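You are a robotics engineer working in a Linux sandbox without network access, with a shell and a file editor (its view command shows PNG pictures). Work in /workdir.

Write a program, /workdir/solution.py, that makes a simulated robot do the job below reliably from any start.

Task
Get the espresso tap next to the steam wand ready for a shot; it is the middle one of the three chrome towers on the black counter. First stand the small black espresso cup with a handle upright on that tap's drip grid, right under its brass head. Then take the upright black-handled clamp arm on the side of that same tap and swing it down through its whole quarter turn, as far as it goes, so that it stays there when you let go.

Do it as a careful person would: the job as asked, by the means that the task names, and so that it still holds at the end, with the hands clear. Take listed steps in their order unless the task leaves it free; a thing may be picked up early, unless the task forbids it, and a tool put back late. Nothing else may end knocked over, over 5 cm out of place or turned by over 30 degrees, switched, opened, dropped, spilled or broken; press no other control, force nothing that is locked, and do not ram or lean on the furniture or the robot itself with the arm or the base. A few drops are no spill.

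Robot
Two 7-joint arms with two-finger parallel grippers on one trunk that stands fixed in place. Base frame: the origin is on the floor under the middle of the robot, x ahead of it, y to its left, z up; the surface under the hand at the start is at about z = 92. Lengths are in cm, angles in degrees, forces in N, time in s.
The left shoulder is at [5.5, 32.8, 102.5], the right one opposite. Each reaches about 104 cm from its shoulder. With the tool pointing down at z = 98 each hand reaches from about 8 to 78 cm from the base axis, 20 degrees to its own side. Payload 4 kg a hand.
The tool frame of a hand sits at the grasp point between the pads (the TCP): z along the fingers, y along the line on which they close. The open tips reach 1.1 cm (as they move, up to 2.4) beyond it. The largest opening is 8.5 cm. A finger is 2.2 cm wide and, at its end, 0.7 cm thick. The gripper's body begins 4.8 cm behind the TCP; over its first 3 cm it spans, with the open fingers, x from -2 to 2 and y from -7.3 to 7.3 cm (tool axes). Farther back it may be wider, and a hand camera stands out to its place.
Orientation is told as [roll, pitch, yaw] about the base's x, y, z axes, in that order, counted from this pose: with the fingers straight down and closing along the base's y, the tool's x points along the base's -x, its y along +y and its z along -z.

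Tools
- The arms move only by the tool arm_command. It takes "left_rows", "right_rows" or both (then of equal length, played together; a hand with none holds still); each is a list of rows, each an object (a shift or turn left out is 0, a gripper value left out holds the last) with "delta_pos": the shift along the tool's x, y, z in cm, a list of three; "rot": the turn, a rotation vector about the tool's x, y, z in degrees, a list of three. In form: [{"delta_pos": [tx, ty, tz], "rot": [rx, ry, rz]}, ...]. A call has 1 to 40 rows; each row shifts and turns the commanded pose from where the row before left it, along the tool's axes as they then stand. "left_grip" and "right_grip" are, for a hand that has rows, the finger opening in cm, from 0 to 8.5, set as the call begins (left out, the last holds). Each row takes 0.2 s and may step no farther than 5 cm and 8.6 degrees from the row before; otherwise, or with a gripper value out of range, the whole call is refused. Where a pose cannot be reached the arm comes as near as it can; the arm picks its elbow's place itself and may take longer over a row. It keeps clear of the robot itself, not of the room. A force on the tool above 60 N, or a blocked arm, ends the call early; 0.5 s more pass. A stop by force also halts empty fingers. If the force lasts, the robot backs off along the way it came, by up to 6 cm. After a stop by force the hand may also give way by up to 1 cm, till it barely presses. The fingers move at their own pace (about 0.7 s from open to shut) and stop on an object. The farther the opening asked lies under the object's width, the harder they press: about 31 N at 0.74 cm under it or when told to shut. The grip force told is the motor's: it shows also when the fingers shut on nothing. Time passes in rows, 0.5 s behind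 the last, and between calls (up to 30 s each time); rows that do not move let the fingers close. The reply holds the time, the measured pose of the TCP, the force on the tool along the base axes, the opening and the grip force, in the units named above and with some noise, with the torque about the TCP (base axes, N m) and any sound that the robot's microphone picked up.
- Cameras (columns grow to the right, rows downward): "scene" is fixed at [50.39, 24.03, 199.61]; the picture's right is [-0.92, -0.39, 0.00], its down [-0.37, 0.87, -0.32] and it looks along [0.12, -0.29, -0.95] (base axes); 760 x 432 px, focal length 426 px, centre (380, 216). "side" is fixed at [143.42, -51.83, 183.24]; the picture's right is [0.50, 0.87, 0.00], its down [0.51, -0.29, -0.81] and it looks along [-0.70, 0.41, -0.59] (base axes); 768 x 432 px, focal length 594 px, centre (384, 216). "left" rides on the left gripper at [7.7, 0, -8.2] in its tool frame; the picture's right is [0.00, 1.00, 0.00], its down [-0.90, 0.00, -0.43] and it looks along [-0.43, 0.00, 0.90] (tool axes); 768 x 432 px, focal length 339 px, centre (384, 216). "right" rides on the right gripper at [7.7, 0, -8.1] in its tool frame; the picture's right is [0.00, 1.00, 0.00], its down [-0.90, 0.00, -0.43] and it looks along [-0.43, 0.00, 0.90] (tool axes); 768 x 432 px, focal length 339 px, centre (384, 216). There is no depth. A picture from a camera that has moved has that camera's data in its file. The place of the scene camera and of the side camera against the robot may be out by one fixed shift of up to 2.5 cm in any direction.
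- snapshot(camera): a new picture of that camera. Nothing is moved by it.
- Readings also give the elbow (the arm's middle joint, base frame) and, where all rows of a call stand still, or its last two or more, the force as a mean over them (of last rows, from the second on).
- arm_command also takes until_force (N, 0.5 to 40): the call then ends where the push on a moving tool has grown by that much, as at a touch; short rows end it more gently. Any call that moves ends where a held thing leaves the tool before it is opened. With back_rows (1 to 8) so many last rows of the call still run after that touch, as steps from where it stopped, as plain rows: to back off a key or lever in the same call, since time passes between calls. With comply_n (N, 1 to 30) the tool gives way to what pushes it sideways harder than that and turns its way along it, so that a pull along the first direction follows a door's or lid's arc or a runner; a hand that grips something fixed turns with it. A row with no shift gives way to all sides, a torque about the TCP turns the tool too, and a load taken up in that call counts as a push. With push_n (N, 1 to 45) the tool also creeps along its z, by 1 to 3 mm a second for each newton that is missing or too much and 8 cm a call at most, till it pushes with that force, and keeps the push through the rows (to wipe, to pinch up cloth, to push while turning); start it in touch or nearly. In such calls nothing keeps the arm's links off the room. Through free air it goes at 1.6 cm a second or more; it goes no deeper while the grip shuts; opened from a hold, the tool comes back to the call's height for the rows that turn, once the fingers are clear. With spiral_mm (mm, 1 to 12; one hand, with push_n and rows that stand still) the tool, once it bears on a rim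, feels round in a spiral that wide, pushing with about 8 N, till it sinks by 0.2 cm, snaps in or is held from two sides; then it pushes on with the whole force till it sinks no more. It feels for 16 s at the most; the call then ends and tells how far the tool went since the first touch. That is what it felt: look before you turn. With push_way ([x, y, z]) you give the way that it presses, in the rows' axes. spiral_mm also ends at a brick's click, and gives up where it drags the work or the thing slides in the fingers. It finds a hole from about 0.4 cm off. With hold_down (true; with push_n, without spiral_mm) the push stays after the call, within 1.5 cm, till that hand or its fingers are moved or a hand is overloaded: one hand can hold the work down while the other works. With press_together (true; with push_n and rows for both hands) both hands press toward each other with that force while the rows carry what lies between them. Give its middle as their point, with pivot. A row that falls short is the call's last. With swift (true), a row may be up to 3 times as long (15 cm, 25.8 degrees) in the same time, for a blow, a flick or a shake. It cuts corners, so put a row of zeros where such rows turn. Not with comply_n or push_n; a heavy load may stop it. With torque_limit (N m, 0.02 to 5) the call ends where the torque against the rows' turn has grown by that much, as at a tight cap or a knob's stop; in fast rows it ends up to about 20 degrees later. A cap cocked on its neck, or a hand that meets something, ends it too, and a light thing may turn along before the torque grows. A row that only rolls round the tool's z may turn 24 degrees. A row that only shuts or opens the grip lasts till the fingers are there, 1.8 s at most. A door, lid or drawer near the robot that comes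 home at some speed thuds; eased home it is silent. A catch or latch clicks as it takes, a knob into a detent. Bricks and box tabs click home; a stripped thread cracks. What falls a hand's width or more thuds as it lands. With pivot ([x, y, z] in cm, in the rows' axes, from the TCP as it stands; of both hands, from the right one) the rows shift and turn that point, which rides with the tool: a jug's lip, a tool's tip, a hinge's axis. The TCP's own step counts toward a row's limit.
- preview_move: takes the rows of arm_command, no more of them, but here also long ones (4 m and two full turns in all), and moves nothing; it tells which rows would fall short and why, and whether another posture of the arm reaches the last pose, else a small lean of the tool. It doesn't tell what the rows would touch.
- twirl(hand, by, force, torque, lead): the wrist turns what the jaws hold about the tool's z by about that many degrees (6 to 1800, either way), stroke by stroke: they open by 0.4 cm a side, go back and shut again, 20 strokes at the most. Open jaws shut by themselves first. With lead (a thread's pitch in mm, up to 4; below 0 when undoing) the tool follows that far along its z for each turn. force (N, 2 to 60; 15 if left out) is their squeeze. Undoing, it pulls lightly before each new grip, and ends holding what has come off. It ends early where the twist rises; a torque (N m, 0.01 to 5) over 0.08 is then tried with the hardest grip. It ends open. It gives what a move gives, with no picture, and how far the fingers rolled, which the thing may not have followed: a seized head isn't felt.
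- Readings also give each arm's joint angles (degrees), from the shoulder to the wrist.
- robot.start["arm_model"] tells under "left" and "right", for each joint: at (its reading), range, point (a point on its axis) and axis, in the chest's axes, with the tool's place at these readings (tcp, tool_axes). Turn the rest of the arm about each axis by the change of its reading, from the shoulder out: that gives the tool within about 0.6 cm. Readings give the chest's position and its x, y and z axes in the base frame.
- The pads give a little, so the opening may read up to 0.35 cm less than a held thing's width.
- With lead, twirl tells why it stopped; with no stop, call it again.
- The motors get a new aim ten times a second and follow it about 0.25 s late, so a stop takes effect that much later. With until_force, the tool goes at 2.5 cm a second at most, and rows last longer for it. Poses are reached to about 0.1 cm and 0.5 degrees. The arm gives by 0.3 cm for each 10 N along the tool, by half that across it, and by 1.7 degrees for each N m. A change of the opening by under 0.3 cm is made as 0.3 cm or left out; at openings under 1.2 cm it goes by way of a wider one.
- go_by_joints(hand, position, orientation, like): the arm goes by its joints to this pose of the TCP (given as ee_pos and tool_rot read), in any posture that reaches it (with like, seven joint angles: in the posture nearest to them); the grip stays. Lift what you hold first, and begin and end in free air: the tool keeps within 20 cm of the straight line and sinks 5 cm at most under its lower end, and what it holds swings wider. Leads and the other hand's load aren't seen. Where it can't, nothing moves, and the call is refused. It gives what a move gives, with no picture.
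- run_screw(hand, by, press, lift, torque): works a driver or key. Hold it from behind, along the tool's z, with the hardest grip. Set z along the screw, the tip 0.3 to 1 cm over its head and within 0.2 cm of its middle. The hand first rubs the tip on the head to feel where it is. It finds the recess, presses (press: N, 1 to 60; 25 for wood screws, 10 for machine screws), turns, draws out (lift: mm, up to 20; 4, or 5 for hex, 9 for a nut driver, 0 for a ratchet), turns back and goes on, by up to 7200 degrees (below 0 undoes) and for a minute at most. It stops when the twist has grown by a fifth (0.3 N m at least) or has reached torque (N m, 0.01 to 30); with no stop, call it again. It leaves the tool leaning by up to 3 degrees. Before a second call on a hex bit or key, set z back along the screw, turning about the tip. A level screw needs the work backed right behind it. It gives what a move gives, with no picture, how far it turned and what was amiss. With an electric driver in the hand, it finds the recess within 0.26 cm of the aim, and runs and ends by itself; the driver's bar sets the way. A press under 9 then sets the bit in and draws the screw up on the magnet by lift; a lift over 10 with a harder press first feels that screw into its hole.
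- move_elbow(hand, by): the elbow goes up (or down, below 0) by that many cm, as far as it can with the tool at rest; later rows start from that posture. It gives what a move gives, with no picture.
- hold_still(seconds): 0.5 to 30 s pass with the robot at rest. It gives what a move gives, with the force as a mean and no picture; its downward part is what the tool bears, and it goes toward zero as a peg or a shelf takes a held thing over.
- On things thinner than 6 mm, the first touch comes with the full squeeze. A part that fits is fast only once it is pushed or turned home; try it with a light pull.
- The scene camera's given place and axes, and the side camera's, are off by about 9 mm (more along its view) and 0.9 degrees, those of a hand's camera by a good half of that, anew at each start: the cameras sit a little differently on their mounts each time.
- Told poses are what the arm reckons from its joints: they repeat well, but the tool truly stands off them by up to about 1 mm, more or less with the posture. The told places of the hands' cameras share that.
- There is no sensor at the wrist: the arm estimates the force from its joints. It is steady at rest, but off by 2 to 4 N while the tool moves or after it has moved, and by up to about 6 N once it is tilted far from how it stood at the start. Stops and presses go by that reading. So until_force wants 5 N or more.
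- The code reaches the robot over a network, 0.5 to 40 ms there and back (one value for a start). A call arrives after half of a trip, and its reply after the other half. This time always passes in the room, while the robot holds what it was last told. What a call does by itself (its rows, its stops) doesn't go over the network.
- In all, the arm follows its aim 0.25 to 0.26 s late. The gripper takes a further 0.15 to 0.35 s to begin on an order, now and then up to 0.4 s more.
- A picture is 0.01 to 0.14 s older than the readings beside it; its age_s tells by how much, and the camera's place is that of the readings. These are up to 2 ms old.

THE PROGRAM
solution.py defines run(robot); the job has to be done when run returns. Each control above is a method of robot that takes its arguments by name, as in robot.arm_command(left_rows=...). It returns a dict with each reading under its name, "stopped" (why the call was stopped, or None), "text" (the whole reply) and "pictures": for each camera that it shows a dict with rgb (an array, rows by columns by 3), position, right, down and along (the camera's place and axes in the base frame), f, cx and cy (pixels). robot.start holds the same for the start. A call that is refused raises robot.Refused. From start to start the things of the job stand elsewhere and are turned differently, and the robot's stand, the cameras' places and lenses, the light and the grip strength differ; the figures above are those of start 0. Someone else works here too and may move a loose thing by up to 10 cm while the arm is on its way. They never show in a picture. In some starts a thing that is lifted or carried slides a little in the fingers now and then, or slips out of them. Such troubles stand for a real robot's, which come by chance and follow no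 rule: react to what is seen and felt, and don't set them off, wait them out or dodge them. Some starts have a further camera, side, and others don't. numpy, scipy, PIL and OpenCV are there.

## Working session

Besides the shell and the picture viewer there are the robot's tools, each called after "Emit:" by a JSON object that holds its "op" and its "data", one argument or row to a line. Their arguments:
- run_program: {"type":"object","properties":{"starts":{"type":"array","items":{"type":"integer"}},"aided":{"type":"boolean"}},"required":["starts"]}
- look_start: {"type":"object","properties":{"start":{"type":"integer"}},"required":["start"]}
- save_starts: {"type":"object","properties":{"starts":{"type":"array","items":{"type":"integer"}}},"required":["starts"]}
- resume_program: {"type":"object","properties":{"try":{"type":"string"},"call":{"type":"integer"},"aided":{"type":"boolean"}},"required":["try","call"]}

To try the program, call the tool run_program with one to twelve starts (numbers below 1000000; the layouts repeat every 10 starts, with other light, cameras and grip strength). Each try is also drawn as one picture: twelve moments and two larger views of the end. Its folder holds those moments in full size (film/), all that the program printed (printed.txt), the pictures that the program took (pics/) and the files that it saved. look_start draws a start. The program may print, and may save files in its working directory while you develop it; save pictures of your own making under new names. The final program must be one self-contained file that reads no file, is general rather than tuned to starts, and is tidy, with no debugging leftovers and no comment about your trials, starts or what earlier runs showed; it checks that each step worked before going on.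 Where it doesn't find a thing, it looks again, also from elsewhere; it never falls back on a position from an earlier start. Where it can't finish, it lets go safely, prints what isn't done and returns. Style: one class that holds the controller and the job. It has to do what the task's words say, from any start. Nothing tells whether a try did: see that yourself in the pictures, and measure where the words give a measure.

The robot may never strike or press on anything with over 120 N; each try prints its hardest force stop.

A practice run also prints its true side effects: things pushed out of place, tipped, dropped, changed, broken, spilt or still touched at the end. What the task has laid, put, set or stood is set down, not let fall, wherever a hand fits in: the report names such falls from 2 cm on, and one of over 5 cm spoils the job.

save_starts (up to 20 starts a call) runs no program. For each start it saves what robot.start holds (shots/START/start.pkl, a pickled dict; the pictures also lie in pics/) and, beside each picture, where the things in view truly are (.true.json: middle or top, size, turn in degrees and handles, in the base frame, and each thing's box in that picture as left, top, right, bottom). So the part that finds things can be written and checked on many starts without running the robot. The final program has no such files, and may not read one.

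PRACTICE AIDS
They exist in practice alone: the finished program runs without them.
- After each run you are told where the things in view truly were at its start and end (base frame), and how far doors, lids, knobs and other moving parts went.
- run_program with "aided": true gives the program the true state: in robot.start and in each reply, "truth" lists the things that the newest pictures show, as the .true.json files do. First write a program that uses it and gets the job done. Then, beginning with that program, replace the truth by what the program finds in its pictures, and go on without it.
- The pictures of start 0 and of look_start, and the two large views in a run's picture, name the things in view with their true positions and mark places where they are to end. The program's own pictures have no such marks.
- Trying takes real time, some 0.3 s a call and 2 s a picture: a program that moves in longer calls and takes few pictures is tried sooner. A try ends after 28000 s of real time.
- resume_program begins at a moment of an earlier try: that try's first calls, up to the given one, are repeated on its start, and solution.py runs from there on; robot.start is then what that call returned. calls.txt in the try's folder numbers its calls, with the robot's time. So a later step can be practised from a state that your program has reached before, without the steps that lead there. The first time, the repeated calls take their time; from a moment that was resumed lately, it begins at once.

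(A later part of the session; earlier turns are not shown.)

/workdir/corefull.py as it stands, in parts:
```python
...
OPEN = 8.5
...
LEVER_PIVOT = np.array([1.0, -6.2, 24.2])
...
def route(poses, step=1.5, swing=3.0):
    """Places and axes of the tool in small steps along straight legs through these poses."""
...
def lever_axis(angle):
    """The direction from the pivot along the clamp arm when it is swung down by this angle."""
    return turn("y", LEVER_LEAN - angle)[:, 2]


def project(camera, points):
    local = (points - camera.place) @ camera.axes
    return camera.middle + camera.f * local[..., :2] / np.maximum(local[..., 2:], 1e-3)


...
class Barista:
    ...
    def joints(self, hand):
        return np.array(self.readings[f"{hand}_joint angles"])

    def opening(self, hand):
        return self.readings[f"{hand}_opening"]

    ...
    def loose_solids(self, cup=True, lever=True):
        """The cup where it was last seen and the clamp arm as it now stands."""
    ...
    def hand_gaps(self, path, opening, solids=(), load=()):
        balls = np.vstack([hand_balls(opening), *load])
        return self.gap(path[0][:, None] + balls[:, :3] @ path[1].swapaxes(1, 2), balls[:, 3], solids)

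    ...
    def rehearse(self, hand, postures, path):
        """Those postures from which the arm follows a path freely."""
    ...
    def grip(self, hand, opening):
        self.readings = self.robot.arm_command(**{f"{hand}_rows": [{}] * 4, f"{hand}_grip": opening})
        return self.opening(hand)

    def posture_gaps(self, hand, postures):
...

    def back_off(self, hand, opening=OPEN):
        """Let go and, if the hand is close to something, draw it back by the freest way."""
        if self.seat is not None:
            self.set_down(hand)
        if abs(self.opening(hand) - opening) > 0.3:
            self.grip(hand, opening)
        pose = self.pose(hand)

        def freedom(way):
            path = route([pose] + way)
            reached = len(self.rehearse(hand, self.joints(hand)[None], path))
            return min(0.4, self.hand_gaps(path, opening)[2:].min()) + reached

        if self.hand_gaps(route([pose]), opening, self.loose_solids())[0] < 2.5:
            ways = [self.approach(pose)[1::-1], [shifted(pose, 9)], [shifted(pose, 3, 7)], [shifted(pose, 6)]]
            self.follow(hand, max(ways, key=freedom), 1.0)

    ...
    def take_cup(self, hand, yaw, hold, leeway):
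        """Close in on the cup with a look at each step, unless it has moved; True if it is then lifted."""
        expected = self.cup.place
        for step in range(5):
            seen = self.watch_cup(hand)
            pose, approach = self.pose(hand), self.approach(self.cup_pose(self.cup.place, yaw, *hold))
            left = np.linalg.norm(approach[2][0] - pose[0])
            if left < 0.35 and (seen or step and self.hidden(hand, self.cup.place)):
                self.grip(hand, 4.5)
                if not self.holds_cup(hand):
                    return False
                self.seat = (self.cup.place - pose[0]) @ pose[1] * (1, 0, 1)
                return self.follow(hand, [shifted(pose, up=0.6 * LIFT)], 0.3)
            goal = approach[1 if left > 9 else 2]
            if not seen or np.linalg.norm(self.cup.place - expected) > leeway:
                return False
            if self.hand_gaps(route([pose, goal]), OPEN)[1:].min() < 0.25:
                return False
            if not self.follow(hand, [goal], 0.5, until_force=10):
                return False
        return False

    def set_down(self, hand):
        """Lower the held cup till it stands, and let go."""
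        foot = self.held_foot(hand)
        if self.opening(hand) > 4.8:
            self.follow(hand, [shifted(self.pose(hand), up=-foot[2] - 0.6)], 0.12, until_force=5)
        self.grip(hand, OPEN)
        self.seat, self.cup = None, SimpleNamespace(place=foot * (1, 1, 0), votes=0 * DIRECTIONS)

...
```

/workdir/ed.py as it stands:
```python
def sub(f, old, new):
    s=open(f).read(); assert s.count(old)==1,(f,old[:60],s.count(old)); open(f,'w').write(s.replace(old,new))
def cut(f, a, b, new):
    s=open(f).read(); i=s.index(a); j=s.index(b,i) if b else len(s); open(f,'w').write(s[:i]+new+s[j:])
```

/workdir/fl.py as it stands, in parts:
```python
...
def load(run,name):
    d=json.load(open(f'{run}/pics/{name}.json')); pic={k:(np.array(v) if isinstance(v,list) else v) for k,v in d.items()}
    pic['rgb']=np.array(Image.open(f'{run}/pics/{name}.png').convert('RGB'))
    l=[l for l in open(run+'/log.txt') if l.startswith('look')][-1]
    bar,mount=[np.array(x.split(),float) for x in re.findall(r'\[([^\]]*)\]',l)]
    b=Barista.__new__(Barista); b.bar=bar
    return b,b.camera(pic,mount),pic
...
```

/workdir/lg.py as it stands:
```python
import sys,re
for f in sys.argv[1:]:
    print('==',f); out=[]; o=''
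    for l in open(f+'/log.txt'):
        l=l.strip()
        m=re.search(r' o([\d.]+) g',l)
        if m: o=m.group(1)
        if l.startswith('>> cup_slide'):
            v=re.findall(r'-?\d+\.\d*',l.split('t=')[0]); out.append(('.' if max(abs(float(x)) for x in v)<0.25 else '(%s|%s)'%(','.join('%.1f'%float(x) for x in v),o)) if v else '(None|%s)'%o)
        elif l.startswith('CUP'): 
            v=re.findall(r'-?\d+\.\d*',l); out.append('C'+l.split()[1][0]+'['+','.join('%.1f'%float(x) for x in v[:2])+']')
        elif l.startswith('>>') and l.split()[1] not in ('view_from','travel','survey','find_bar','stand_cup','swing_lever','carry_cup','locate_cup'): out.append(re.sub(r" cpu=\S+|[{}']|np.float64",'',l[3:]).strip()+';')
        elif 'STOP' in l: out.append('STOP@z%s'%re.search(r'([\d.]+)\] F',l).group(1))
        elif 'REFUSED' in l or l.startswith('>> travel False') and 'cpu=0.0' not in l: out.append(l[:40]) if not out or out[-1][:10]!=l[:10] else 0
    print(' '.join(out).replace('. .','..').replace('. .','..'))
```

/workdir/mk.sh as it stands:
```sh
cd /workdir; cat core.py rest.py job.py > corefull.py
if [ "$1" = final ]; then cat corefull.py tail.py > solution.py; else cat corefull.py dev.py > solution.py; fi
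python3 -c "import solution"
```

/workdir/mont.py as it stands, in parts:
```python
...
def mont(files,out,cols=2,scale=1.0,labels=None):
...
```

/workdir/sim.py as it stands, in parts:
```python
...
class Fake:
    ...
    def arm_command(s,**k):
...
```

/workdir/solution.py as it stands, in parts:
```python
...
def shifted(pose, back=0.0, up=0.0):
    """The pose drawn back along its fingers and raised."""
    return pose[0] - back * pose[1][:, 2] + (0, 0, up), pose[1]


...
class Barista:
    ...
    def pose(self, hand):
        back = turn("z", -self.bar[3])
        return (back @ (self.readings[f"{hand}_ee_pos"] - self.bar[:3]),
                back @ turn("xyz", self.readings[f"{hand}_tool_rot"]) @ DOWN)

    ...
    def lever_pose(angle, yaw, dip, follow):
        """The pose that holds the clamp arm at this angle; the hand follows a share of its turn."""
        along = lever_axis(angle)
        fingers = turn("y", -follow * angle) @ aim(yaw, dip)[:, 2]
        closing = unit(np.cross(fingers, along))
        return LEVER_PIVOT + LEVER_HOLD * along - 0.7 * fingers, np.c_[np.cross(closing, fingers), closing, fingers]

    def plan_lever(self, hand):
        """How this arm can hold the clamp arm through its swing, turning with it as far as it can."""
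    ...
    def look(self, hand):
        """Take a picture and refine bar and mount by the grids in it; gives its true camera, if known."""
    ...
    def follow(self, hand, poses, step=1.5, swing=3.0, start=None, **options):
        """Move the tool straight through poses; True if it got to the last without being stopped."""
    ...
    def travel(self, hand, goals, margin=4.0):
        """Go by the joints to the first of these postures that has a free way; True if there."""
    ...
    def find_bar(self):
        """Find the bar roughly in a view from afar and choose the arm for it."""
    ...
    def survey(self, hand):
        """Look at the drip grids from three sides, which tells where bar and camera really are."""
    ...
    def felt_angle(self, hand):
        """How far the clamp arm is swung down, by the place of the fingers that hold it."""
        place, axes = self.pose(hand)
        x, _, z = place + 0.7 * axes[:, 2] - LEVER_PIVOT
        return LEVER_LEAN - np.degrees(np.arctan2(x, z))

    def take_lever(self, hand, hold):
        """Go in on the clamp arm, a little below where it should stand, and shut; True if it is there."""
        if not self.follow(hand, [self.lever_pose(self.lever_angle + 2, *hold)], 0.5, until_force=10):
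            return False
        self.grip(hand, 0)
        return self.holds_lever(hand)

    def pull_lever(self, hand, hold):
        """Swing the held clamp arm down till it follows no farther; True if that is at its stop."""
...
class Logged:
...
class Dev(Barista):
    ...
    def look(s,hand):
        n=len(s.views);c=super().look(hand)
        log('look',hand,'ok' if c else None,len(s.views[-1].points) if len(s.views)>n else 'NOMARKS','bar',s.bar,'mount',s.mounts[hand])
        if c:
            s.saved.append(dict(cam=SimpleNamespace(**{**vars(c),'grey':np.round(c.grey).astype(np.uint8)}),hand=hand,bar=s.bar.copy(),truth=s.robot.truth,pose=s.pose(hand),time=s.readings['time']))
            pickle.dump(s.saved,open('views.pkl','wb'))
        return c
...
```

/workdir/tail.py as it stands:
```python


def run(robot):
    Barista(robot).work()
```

```bash
cd /workdir && awk '/plan_lever/{f=1} f' runs/015_start40/log.txt | cut -c1-170; echo; awk '/take_lever/{f=1} f' runs/014_start30/log.txt | cut -c1-140 | head -22
```

```text
>> plan_lever {'hold': (35, 40, 0.7)} t=120 cpu=0.1 lever 0.0
  122.0 arm_c r 4 [63.01, -15.73, 102.13] F[-3.7, -2.4, -0.9] o4.53 g0.1 q[7, 34, 11, 130, 40, -73, -15]   
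  124.9 go_by r 0 [57.74, -18.88, 108.97] F[-2.9, -3.2, -1.9] o4.53 g0.0 q[-2, 21, 3, 140, 38, -70, -51] like err 2.3  
  127.3 go_by r 0 [56.89, -8.26, 116.88] F[-1.9, -2.1, -0.2] o4.53 g0.0 q[10, 21, 18, 117, 72, -77, -77] like err 2.6  
  129.7 go_by r 0 [52.38, -7.19, 115.44] F[-1.3, -0.1, 0.2] o4.53 g0.0 q[24, 21, 35, 94, 106, -86, -102] like err 2.7  
  132.1 go_by r 0 [52.03, -17.97, 115.97] F[-0.1, -1.3, 0.1] o4.53 g0.0 q[39, 21, 54, 71, 140, -95, -128] like err 0.9  
  134.1 go_by r 0 [69.61, -19.0, 130.27] F[-2.0, -1.6, -1.0] o4.53 g0.2 q[26, 22, 46, 57, 127, -72, -140] like err 0.6  
>> travel True t=135 cpu=0.4 
look right ok 12 bar [73.1  -8.53 92.41  0.02] mount [ 0.31  0.34 -0.01 -0.27 -0.17 -0.11]
  139.3 arm_c r 18 [75.07, -15.02, 124.57] F[-1.1, -1.4, -0.3] o4.53 g0.1 q[28, 28, 44, 59, 123, -63, -137]   
  141.2 arm_c r 4 [75.05, -15.05, 124.64] F[-1.8, -1.6, 0.6] o1.49 g41.3 q[28, 28, 44, 59, 123, -63, -137]   
>> take_lever True t=141 cpu=0.0 lever 0.0
  143.6 arm_c r 9 [72.39, -15.03, 124.57] F[1.2, -2.0, 0.3] o1.49 g41.4 q[33, 17, 38, 84, 112, -37, -107]   
  145.9 arm_c r 9 [69.85, -15.0, 123.64] F[-0.3, -3.1, -0.5] o1.49 g41.6 q[31, 12, 31, 103, 68, -29, -49]   
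  148.2 arm_c r 9 [67.6, -14.95, 121.76] F[-3.8, -0.9, 3.0] o1.49 g41.9 q[37, 16, 37, 118, 34, -51, -6]   
  150.6 arm_c r 9 [66.28, -14.9, 119.55] F[-3.8, -1.6, 2.4] o1.49 g42.0 q[36, 27, 38, 126, 22, -78, 11]   
  151.7 arm_c r 3 [66.08, -14.89, 119.02] F[-5.2, -2.4, 3.8] o1.49 g41.9 q[35, 31, 38, 126, 20, -84, 14]   
  152.8 arm_c r 3 [66.04, -14.88, 118.8] F[-2.7, -1.9, 9.3] o1.49 g41.7 q[35, 32, 38, 127, 20, -86, 16]   ['heard: click']
  153.9 arm_c r 3 [66.02, -14.91, 118.75] F[1.7, -1.2, 16.5] o1.61 g41.6 q[34, 34, 38, 126, 19, -91, 17]   
  154.8 arm_c r 2 [66.01, -14.91, 118.76] F[-2.2, -2.2, 6.4] o1.49 g41.5 q[34, 33, 38, 127, 19, -88, 16]   
>> pull_lever True t=155 cpu=0.0 lever 84.7
  157.3 arm_c r 4 [66.01, -14.92, 118.77] F[-2.9, -2.0, -0.2] o3.81 g0.1 q[34, 33, 38, 126, 20, -88, 15]   
  159.9 arm_c r 10 [58.3, -18.97, 116.1] F[-2.5, -4.1, -0.7] o3.81 g0.0 q[29, 32, 39, 142, 24, -104, 21]   
  164.2 arm_c r 19 [65.95, -15.07, 118.61] F[-3.2, -2.2, -1.7] o3.81 g0.1 q[35, 31, 37, 127, 18, -85, 17]   
  166.1 arm_c r 4 [65.97, -15.1, 118.57] F[-3.0, -3.6, 0.4] o1.49 g41.7 q[34, 31, 37, 127, 19, -85, 17]   
>> take_lever True t=166 cpu=0.0 lever 84.7
  168.0 arm_c r 4 [65.97, -15.09, 118.55] F[-3.7, -2.2, -1.5] o3.84 g0.2 q[35, 32, 37, 127, 18, -86, 17]   
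  169.9 arm_c r 7 [63.35, -16.38, 124.88] F[-4.4, -1.5, 0.5] o3.84 g0.1 q[38, 19, 41, 128, 24, -74, 17]   
>> swing_lever None t=170 cpu=0.7 lever 84.7
  171.7 go_by r 0 [57.93, -18.83, 126.68] F[-4.5, -2.5, -0.5] o3.84 g0.2 q[22, 5, 19, 135, 22, -64, 4] like err 0.9  
  173.3 go_by r 0 [55.81, -16.51, 110.39] F[-2.4, -1.8, -1.8] o3.84 g0.0 q[9, 12, 0, 142, 19, -55, -9] like err 0.7  
>> travel True t=174 cpu=0.1 
>> view_from True t=174 cpu=0.1 
look right ok 15 bar [73.08 -8.53 92.41  0.01] mount [ 0.31  0.33 -0.01 -0.29 -0.17 -0.1 ]
CUP True (array([-0.07,  0.05]), -114.0, 0.4) []
>> locate_cup None t=174 cpu=0.3 
>> stand_cup None t=174 cpu=0.3 

>> take_lever True t=136 cpu=0.0 lever 0.0
  138.5 arm_c r 9 [72.42, -14.99, 124.57] F[2.1, 1.1, -0.4] o1.49 g34.0 q[33, 17, 38, 84, 112, -38, -108]   
  140.8 arm_c r 9 [69.77, -14.95, 123.63] F[2.2, 2.5, 1.6] o1.49 g33.1 q[31, 12, 31, 103, 69, -29, -50]   
  143.1 arm_c r 9 [67.61, -14.88, 121.82] F[-1.1, 3.1, 3.9] o1.49 g33.8 q[37, 16, 37, 118, 34, -49, -6]   
  145.4 arm_c r 9 [66.22, -14.84, 119.5] F[-3.3, 4.3, 2.5] o1.49 g34.1 q[36, 28, 38, 126, 22, -78, 12]   
  146.5 arm_c r 3 [66.02, -14.81, 118.92] F[-4.1, 5.2, 2.3] o1.49 g33.5 q[35, 31, 38, 127, 20, -84, 15]   ['heard: click']
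  147.6 arm_c r 3 [65.95, -14.8, 118.78] F[-0.9, 5.0, 10.0] o1.49 g33.7 q[35, 32, 38, 127, 19, -87, 16]   
  148.3 arm_c r 1 [65.95, -14.8, 118.78] F[-3.9, 4.2, 6.0] o1.49 g33.4 q[35, 32, 38, 127, 19, -86, 16]   
>> pull_lever True t=148 cpu=0.0 lever 84.5
  150.8 arm_c r 4 [65.96, -14.81, 118.78] F[-2.3, 0.6, -0.7] o3.81 g0.0 q[35, 32, 38, 127, 20, -86, 16]   
  153.4 arm_c r 10 [58.29, -19.04, 116.26] F[-1.0, 0.3, -1.0] o3.81 g0.0 q[30, 32, 39, 142, 24, -102, 20]   
  157.5 arm_c r 18 [66.02, -14.92, 118.38] F[-2.4, 0.6, -0.2] o3.81 g0.1 q[35, 32, 37, 127, 18, -85, 17]   
  159.2 arm_c r 4 [66.02, -14.99, 118.56] F[-1.2, -1.3, 2.8] o1.49 g34.0 q[35, 31, 37, 127, 19, -85, 16]   
>> take_lever True t=159 cpu=0.0 lever 84.5
  161.1 arm_c r 4 [66.03, -14.93, 118.5] F[-1.3, 0.3, 0.0] o3.83 g0.1 q[35, 31, 37, 127, 19, -85, 17]   
  163.6 arm_c r 10 [58.24, -18.95, 116.38] F[-0.4, 1.3, -1.5] o3.83 g0.0 q[30, 31, 40, 142, 26, -101, 20]   
>> swing_lever None t=164 cpu=0.8 lever 84.5
  165.5 go_by r 0 [58.77, -19.05, 113.01] F[-1.7, -0.1, -0.8] o3.83 g0.0 q[19, 21, 18, 142, 22, -78, 6] like err 1.4  
  167.4 go_by r 0 [55.78, -16.43, 110.4] F[-1.1, -0.7, 0.2] o3.83 g0.1 q[8, 11, -1, 142, 20, -54, -9] like err 0.9  
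>> travel True t=168 cpu=0.0 
>> view_from True t=168 cpu=0.0 
look right ok 16 bar [73.04 -8.55 92.38  0.08] mount [ 0.5  -0.08 -0.64 -0.33  0.42  0.64]
```

```bash
cd /workdir && python3 lg.py runs/015_start{36,42,43}; ls runs/015_start40/pics | tail -8; grep REFUSED -B3 -A3 runs/015_start42/log.txt | cut -c1-260
```

```text
== runs/015_start36
CF[] CT[-4.6,27.8] CT[-4.7,27.8] CT[-4.7,27.8] plan_cup yaw: -30, hold: (9, 0.2) t=60; CT[-4.8,28.0] CT[0.3,29.6] take_cup False t=74; CT[0.3,29.6] plan_cup yaw: -25, hold: (9, 0.2) t=77; CT[0.3,29.6] CT[0.4,29.6] CT[0.6,29.7] take_cup True t=91; (None|6.08) STOP@z96.73 set_down None t=98; CT[-1.8,29.7] CT[-1.7,29.7] take_cup True t=102; (0.4,-0.3,0.1|6.13) (0.2,-0.2,0.4|6.05) (0.6,-0.4,-1.1|6.13) STOP@z97.9 set_down None t=111; CT[-9.2,32.4] CT[-9.2,32.4] take_cup True t=116; (0.4,-0.2,0.2|6.08) (0.4,-0.4,0.1|6.08) (0.5,-0.4,0.1|6.08) (0.5,-0.3,0.1|6.08) (0.5,-0.4,0.2|6.08) (0.5,-0.4,0.1|6.08) (0.4,-0.4,0.2|6.08) (0.5,-0.5,0.1|6.08) (0.4,-0.5,0.1|6.08) (0.4,-0.4,0.1|6.08) (0.4,-0.5,0.1|6.08) (0.4,-0.5,0.1|6.08) (0.3,-0.5,0.2|6.08) (0.3,-0.4,0.2|6.08) (0.4,-0.5,0.1|6.08) (0.4,-0.5,0.1|6.08) (0.4,-0.5,0.1|6.08) (0.4,-0.5,0.1|6.08) STOP@z96.72 set_down None t=154; CT[0.1,-0.2] plan_lever hold: (35, 40, 0.7) t=158 lever 0.0; take_lever True t=184 lever 0.0; pull_lever True t=198 lever 84.9; take_lever True t=211 lever 84.9; CT[-0.1,-0.2]
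== runs/015_start42
CT[-1.4,33.8] CT[-1.5,33.9] CT[-1.3,33.9] CT[-1.5,33.8] plan_cup yaw: 20, hold: (9, 0.2) t=48; CT[-1.5,33.8] CT[-1.2,33.8] CT[-1.1,33.8] take_cup True t=61; .................. (0.1,-0.1,0.6|5.93) (-0.1,-0.3,0.9|5.93) set_down None t=101; CT[-12.7,-5.7] CT[-12.7,-5.7] take_cup True t=105; (-0.2,-0.3,0.3|6.08) .... STOP@z97.01 set_down None t=118; CT[0.7,0.2] plan_lever hold: (35, 40, 0.7) t=122 lever 0.0; take_lever True t=143 lever 0.0; pull_lever True t=156 lever 84.6; take_lever True t=170 lever 84.6; CT[0.8,0.3] plan_cup yaw: 35, hold: (9, 0.6) t=178; CT[0.7,0.2] CT[0.8,0.3] CF[0.8,0.3] take_cup False t=191; CF[0.8,0.3] CF[0.8,0.3] CF[0.8,0.3] CT[4.4,2.7] plan_cup yaw: -55, hold: (20, 0.2) t=219; REFUSED go_by_joints it found no way the CT[4.4,2.6] CT[4.4,2.6] CT[4.3,2.6] take_cup True t=252; . (0.3,-0.3,-0.1|6.31) ...... STOP@z96.45 set_down None t=270; CT[-14.0,2.7] plan_cup yaw: -30, hold: (9, 0.2) t=274; CT[-14.3,2.8] CT[-14.2,2.7] CT[-14.1,2.6] take_cup True t=288; (0.2,-0.1,-0.2|6.12) .. (0.3,-0.2,-0.3|6.08) (0.3,-0.2,-0.3|6.08) (0.3,-0.2,-0.3|6.08) STOP@z97.18 set_down None t=303; CT[-0.1,-0.2]
== runs/015_start43
CT[-4.2,36.2] CT[-4.0,36.4] CF[-4.0,36.4] CT[-4.1,36.2] plan_cup yaw: 40, hold: (9, 0.2) t=40; CT[-4.1,36.2] CT[-4.1,36.2] CT[-4.0,36.2] take_cup True t=56; . (0.2,0.2,-1.0|6.08) STOP@z97.97 set_down None t=63; CT[-8.1,34.0] CT[-8.0,34.1] take_cup True t=67; (None|6.05) STOP@z98.13 set_down None t=72; CT[-11.3,32.5] CT[-11.3,32.5] take_cup True t=77; ............ (-0.2,-0.2,-0.5|6.05) (-0.1,-0.2,-0.5|6.05) (-0.1,-0.2,-0.6|6.05) (-0.2,-0.3,-0.5|6.05) (-0.1,-0.2,-0.5|6.05) (-0.1,-0.2,-0.5|6.05) (-0.2,-0.2,-0.5|6.05) (-0.2,-0.2,-0.5|6.05) (-0.2,-0.2,-0.5|6.05) (-0.2,-0.2,-0.5|6.05) STOP@z97.53 set_down None t=120; CT[0.3,-0.2] plan_lever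 hold: (25, 40, 0.4) t=124 lever 0.0; take_lever True t=148 lever 0.0; pull_lever True t=160 lever 85.1; take_lever True t=174 lever 85.1; CT[0.2,-0.2]
107_right.json
107_right.png
113_right.json
113_right.png
123_right.json
123_right.png
147_right.json
147_right.png
  231.6 go_by r 0 [66.41, -40.23, 161.05] F[-0.3, 5.6, 0.5] o8.51 g0.1 q[8, 44, 1, 44, -29, -91, 31] like err 0.8  
  234.3 go_by r 0 [69.03, -38.19, 149.79] F[-1.1, 3.0, 1.2] o8.51 g0.0 q[23, 48, 4, 27, -70, -93, 51] like err 1.6  
  237.2 go_by r 0 [73.3, -18.6, 134.71] F[-0.3, 2.7, -0.5] o8.51 g0.1 q[38, 53, 4, 10, -107, -95, 71] like err 6.5  
  REFUSED go_by_joints it found no way there; nothing moved
  239.5 go_by r 0 [68.91, -14.46, 115.57] F[0.0, 4.8, 0.3] o8.51 g0.1 q[47, 61, 15, 38, -111, -102, 99] like err 3.4  
  240.9 go_by r 0 [76.16, -11.58, 104.3] F[-1.1, 2.9, -0.3] o8.51 g0.0 q[44, 68, 16, 30, -124, -89, 83] like err 4.1  
>> travel True t=242 cpu=0.6 
```

```bash
cd /workdir && awk '/t=170/{f=1} f' runs/015_start42/log.txt | cut -c1-150 | sed -n '1,62p'; grep -n snapshot runs/015_start42/calls.txt | sed -n '38,56p' | cut -c1-80 | tr '\n' ';'; ls runs/015_start42/pics | grep png | sed -n '42,60p' | tr '\n' ' '; cat mont.py
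```

```text
>> take_lever True t=170 cpu=0.0 lever 84.6
  171.6 arm_c r 4 [71.33, -30.07, 118.34] F[-1.1, 4.0, -0.1] o3.84 g0.1 q[-28, 35, -18, 114, 44, -72, 28]   
  174.7 arm_c r 13 [60.92, -35.35, 119.11] F[1.4, 4.1, -0.2] o3.84 g0.0 q[-41, 27, -14, 127, 56, -83, 26]   
>> swing_lever None t=175 cpu=0.4 lever 84.6
  177.2 go_by r 0 [58.18, -33.07, 102.26] F[0.3, 0.3, -2.1] o3.84 g0.0 q[-29, 31, -2, 138, 55, -73, -9] like err 1.6  
>> travel True t=178 cpu=0.0 
>> view_from True t=178 cpu=0.0 
look right ok 23 bar [ 78.3  -23.57  92.25   0.03] mount [-0.16 -0.01 -1.46  0.37  0.49  0.31]
CUP True (array([0.84, 0.3 ]), 72.0, 0.2) []
>> locate_cup None t=178 cpu=0.3 
>> plan_cup {'yaw': 35, 'hold': (9, 0.6)} t=178 cpu=0.4 
  180.7 go_by r 0 [68.93, -30.34, 102.16] F[-0.4, 0.9, -1.4] o3.84 g0.0 q[-24, 39, -3, 114, 64, -66, -24] like err 2.8  
>> travel True t=182 cpu=0.0 
look right ok NOMARKS bar [ 78.3  -23.57  92.25   0.03] mount [-0.16 -0.01 -1.46  0.37  0.49  0.31]
CUP True (array([0.71, 0.2 ]), 72.0, 0.2) []
  185.1 arm_c r 14 [73.33, -27.31, 98.3] F[-1.2, -0.3, -0.3] o3.84 g0.1 q[-18, 46, -3, 108, 58, -64, -20]   
look right ok 5 bar [ 78.32 -23.55  92.25   0.02] mount [-0.17 -0.02 -1.45  0.39  0.49  0.32]
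CUP True (array([0.75, 0.28]), 72.0, 0.2) []
  188.7 arm_c r 14 [78.52, -23.66, 96.68] F[0.3, -0.9, -0.2] o3.84 g0.1 q[-13, 52, -5, 99, 54, -59, -21]   
look right ok 4 bar [ 78.32 -23.56  92.21  -0.05] mount [-0.22  0.   -1.41  0.41  0.55  0.36]
CUP False (array([0.75, 0.28]), 72.0, 0.2) []
  190.6 arm_c r 4 [78.53, -23.67, 96.76] F[-0.2, -0.4, -1.6] o4.52 g0.0 q[-13, 51, -5, 99, 54, -59, -21]   
>> take_cup False t=191 cpu=0.6 
  192.5 arm_c r 4 [78.53, -23.67, 96.76] F[-0.1, -0.5, -1.6] o8.51 g0.1 q[-13, 51, -5, 99, 54, -59, -21]   
  195.8 arm_c r 14 [68.77, -30.42, 102.04] F[1.4, 3.8, -2.5] o8.51 g0.0 q[-23, 40, -2, 114, 64, -67, -23]   
look right ok 7 bar [ 78.3  -23.55  92.19  -0.1 ] mount [-0.26  0.01 -1.42  0.42  0.59  0.4 ]
CUP False (array([0.75, 0.28]), 72.0, 0.2) []
  198.0 go_by r 0 [58.12, -32.97, 102.25] F[1.2, 1.6, -2.6] o8.51 g0.1 q[-28, 31, 0, 138, 54, -74, -9] like err 0.4  
>> travel True t=199 cpu=0.0 
>> view_from True t=199 cpu=0.0 
look right ok 23 bar [ 78.32 -23.55  92.19  -0.08] mount [-0.25 -0.   -1.41  0.43  0.58  0.37]
CUP False (array([0.75, 0.28]), 72.0, 0.2) []
  202.2 go_by r 0 [59.71, -29.8, 127.21] F[0.3, 2.0, -2.4] o8.51 g0.1 q[-6, 5, -2, 134, 15, -62, 2] like err 2.2  
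  204.9 go_by r 0 [64.02, -23.19, 110.13] F[-1.4, 1.8, -0.7] o8.51 g0.0 q[19, 18, 0, 131, -25, -51, 13] like err 0.5  
>> travel True t=206 cpu=0.1 
>> view_from True t=206 cpu=0.1 
look right ok 12 bar [ 78.28 -23.57  92.24  -0.1 ] mount [-0.25 -0.02 -1.47  0.42  0.6   0.38]
CUP False (array([0.75, 0.28]), 72.0, 0.2) []
  209.3 go_by r 0 [65.14, -24.23, 135.81] F[0.3, 4.4, -1.8] o8.51 g0.2 q[7, 8, 2, 120, 6, -59, -2] like err 1.8  
  211.6 go_by r 0 [55.23, -22.55, 153.84] F[-0.3, 4.0, -2.4] o8.51 g0.1 q[-1, -1, 6, 109, 36, -67, -16] like err 6.9  
  213.8 go_by r 0 [66.99, -30.09, 135.35] F[-1.1, 3.6, -1.0] o8.51 g0.0 q[-18, 20, 8, 96, 67, -79, -33] like err 0.4  
  216.8 go_by r 0 [64.95, -45.41, 109.81] F[0.4, 1.8, -2.0] o8.51 g0.1 q[-36, 41, 10, 82, 98, -91, -51] like err 0.4  
  218.0 go_by r 0 [68.09, -38.8, 102.25] F[0.7, 1.7, -1.4] o8.51 g0.0 q[-35, 49, 0, 86, 97, -83, -46] like err 0.2  
>> travel True t=219 cpu=0.3 
>> view_from True t=219 cpu=0.3 
look right ok 11 bar [ 78.22 -23.58  92.24  -0.11] mount [-0.26  0.02 -1.51  0.44  0.58  0.39]
CUP True (array([4.44, 2.68]), 6.0, 0.3) []
>> locate_cup None t=219 cpu=1.1 
>> plan_cup {'yaw': -55, 'hold': (20, 0.2)} t=219 cpu=1.2 
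  223.2 go_by r 0 [60.16, -28.88, 120.06] F[0.4, 3.3, -1.4] o8.51 g0.0 q[-39, 30, -13, 97, 96, -85, -29] like err 0.2  
  225.9 go_by r 0 [70.71, -29.53, 142.67] F[-1.3, 3.5, -2.9] o8.51 g0.1 q[-24, 35, -9, 79, 54, -87, -9] like err 0.6  
  228.8 go_by r 0 [69.73, -34.3, 159.02] F[-0.9, 3.8, -2.0] o8.51 g0.1 q[-8, 39, -3, 61, 12, -89, 11] like err 0.5  
  231.6 go_by r 0 [66.41, -40.23, 161.05] F[-0.3, 5.6, 0.5] o8.51 g0.1 q[8, 44, 1, 44, -29, -91, 31] like err 0.8  
  234.3 go_by r 0 [69.03, -38.19, 149.79] F[-1.1, 3.0, 1.2] o8.51 g0.0 q[23, 48, 4, 27, -70, -93, 51] like err 1.6  
  237.2 go_by r 0 [73.3, -18.6, 134.71] F[-0.3, 2.7, -0.5] o8.51 g0.1 q[38, 53, 4, 10, -107, -95, 71] like err 6.5  
  REFUSED go_by_joints it found no way there; nothing moved
  239.5 go_by r 0 [68.91, -14.46, 115.57] F[0.0, 4.8, 0.3] o8.51 g0.1 q[47, 61, 15, 38, -111, -102, 99] like err 3.4  
  240.9 go_by r 0 [76.16, -11.58, 104.3] F[-1.1, 2.9, -0.3] o8.51 g0.0 q[44, 68, 16, 30, -124, -89, 83] like err 4.1  
>> travel True t=242 cpu=0.6 
look right ok 5 bar [ 78.25 -23.62  92.23  -0.07] mount [-0.19  0.03 -1.5   0.43  0.55  0.36]
CUP True (array([4.37, 2.62]), 21.0, 0.7) []
  245.7 arm_c r 15 [79.05, -15.97, 99.36] F[-1.3, 4.7, 0.3] o8.51 g0.1 q[40, 69, 15, 36, -123, -82, 78]   
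125:125 181.7 s snapshot;127:127 185.1 s snapshot;129:129 188.7 s snapshot;133:133 195.8 s snapshot;136:136 199.0 s snapshot;140:140 205.9 s snapshot;147:147 219.0 s snapshot;157:157 241.9 s snapshot;159:159 245.7 s snapshot;161:161 249.2 s snapshot;165:165 253.7 s snapshot;167:167 255.4 s snapshot;169:169 257.3 s snapshot;171:171 259.1 s snapshot;173:173 261.0 s snapshot;175:175 262.7 s snapshot;177:177 264.4 s snapshot;179:179 265.1 s snapshot;183:183 273.9 s snapshot;152_right.png 154_right.png 157_right.png 161_right.png 165_right.png 169_right.png 177_right.png 190_right.png 192_right.png 194_right.png 199_right.png 201_right.png 203_right.png 205_right.png 207_right.png 209_right.png 212_right.png 214_right.png 218_right.png import sys,cv2,numpy as np
def mont(files,out,cols=2,scale=1.0,labels=None):
    ims=[]
    for i,f in enumerate(files):
        im=cv2.imread(f) if isinstance(f,str) else f.copy()
        if scale!=1: im=cv2.resize(im,None,fx=scale,fy=scale,interpolation=cv2.INTER_AREA if scale<1 else cv2.INTER_CUBIC)
        lab=labels[i] if labels else (f[-40:] if isinstance(f,str) else str(i))
        cv2.putText(im,lab,(5,15),0,0.5,(0,255,255),1)
        ims.append(im)
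    H=max(i.shape[0] for i in ims);W=max(i.shape[1] for i in ims)
    rows=(len(ims)+cols-1)//cols
    M=np.zeros((rows*H,cols*W,3),np.uint8)
    for i,im in enumerate(ims):
        r,c=divmod(i,cols);M[r*H:r*H+im.shape[0],c*W:c*W+im.shape[1]]=im
    cv2.imwrite(out,M)
if __name__=='__main__':
    mont(sys.argv[4:],sys.argv[1],int(sys.argv[2]),float(sys.argv[3]))
```

```bash
cd /workdir && python3 - <<'E'
from ed import *
sub('rest.py','''        self.readings = self.robot.arm_command(**{f"{hand}_rows": [{}] * 4, f"{hand}_grip": opening})
        return self.opening(hand)
''','''        if abs(self.opening(hand) - opening) > 0.3:
            self.readings = self.robot.arm_command(**{f"{hand}_rows": [{}] * 4, f"{hand}_grip": opening})
''')
sub('job.py','''        if abs(self.opening(hand) - opening) > 0.3:
            self.grip(hand, opening)
''','''        self.grip(hand, OPEN)
''')
sub('job.py','def back_off(self, hand, opening=OPEN):','def back_off(self, hand):')
sub('job.py','''            reached = len(self.rehearse(hand, self.joints(hand)[None], path))
            return min(0.4, self.hand_gaps(path, opening)[2:].min()) + reached

        if self.hand_gaps(route([pose]), opening, self.loose_solids())[0] < 2.5:''','''            gap = self.hand_gaps(path, OPEN, self.loose_solids(cup=False))[2:].min()
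            return gap > 0, len(self.rehearse(hand, self.joints(hand)[None], path)), min(0.4, gap)

        if self.hand_gaps(route([pose]), OPEN, self.loose_solids())[0] < 2.5:''')
sub('job.py','''        expected = self.cup.place
''','''        expected = self.cup.place
        self.grip(hand, OPEN)
''')
E
grep -n "self.grip" rest.py job.py
cat > lv.py <<'E'
import pickle,sys,cv2,numpy as np,glob
from corefull import *
from mont import mont
ims=[];lab=[]
for d in sorted(glob.glob('runs/01[45]_start*'))[:8]:
    V=pickle.load(open(d+'/views.pkl','rb'))
    for v in V:
        if v['pose'][0][2]>30:
            c=v['cam'];im=cv2.cvtColor(c.grey,cv2.COLOR_GRAY2BGR)
            for r in (0,3,6,9,12):
                p=project(c,LEVER_PIVOT+r*lever_axis(0)); cv2.circle(im,tuple(int(x) for x in p),2,(0,0,255),-1)
            ims.append(im[60:400,234:534]);lab.append(d[-7:])
mont(ims,'v/lv.png',4,1.0,lab)
E
python3 lv.py
```

```text
job.py:6:        self.grip(hand, OPEN)
job.py:58:        self.grip(hand, OPEN)
job.py:64:                self.grip(hand, 4.5)
job.py:83:        self.grip(hand, OPEN)
job.py:146:        self.grip(hand, 0)
job.py:172:            self.grip(hand, 4.5)
```

View /workdir/v/lv.png

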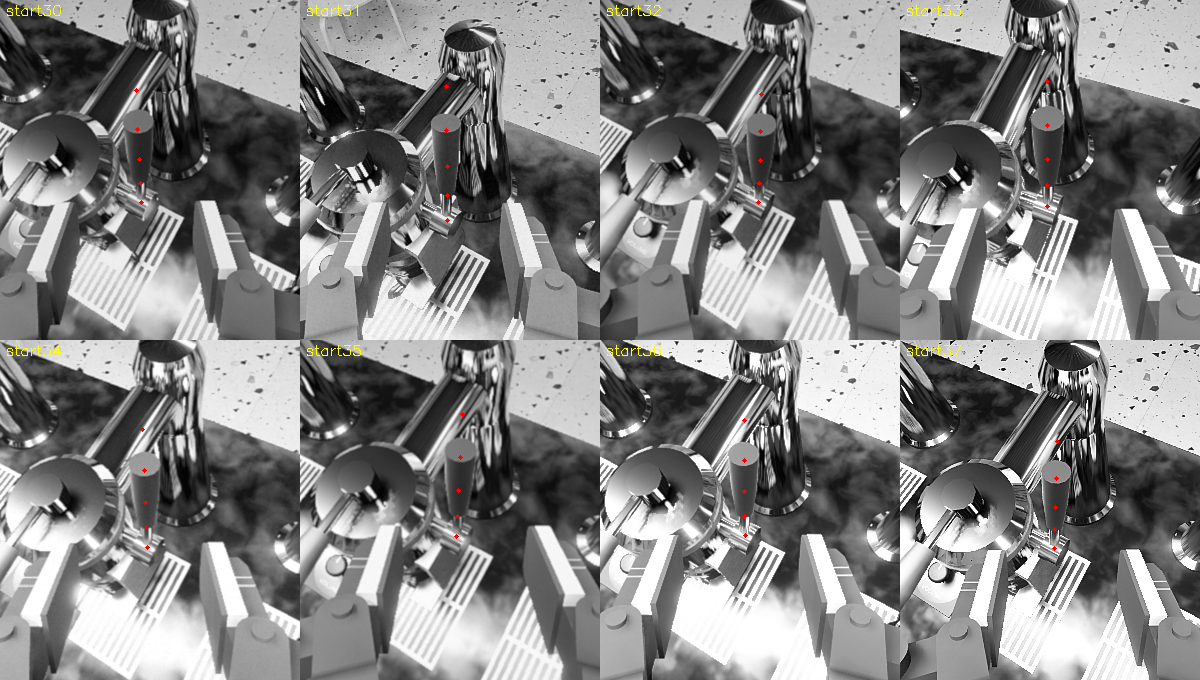

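```bash
cd /workdir && sh mk.sh && cat >> solution.py <<'E'

class Trial(Dev):
    def work(s):
        s.find_bar(); s.survey(s.hand); hand=s.hand
        plan=s.plan_lever(hand); s.grip(hand,4.5); s.travel(hand,plan.postures); s.look(hand)
        for goal in (35,60,73,79,None):
            if not s.take_lever(hand,plan.hold): break
            if goal is None: s.pull_lever(hand,plan.hold)
            else:
                arc=[s.lever_pose(a,*plan.hold) for a in np.linspace(s.lever_angle,goal,8)]
                s.follow(hand,arc[1:],0.4,start=arc[0]); s.lever_angle=s.felt_angle(hand)
            s.grip(hand,3.8); s.follow(hand,[shifted(s.pose(hand),9)],1.0); s.look(hand)
        # views from the pose for another angle
        for a in (55,0):
            s.follow(hand,[shifted(s.lever_pose(b,*plan.hold),9) for b in np.linspace(85 if a else 55,a,5)],1.0); s.look(hand)
def run(robot): Trial(Logged(robot)).work()
E
python3 -c "import solution"
```

```text
(no output)
```

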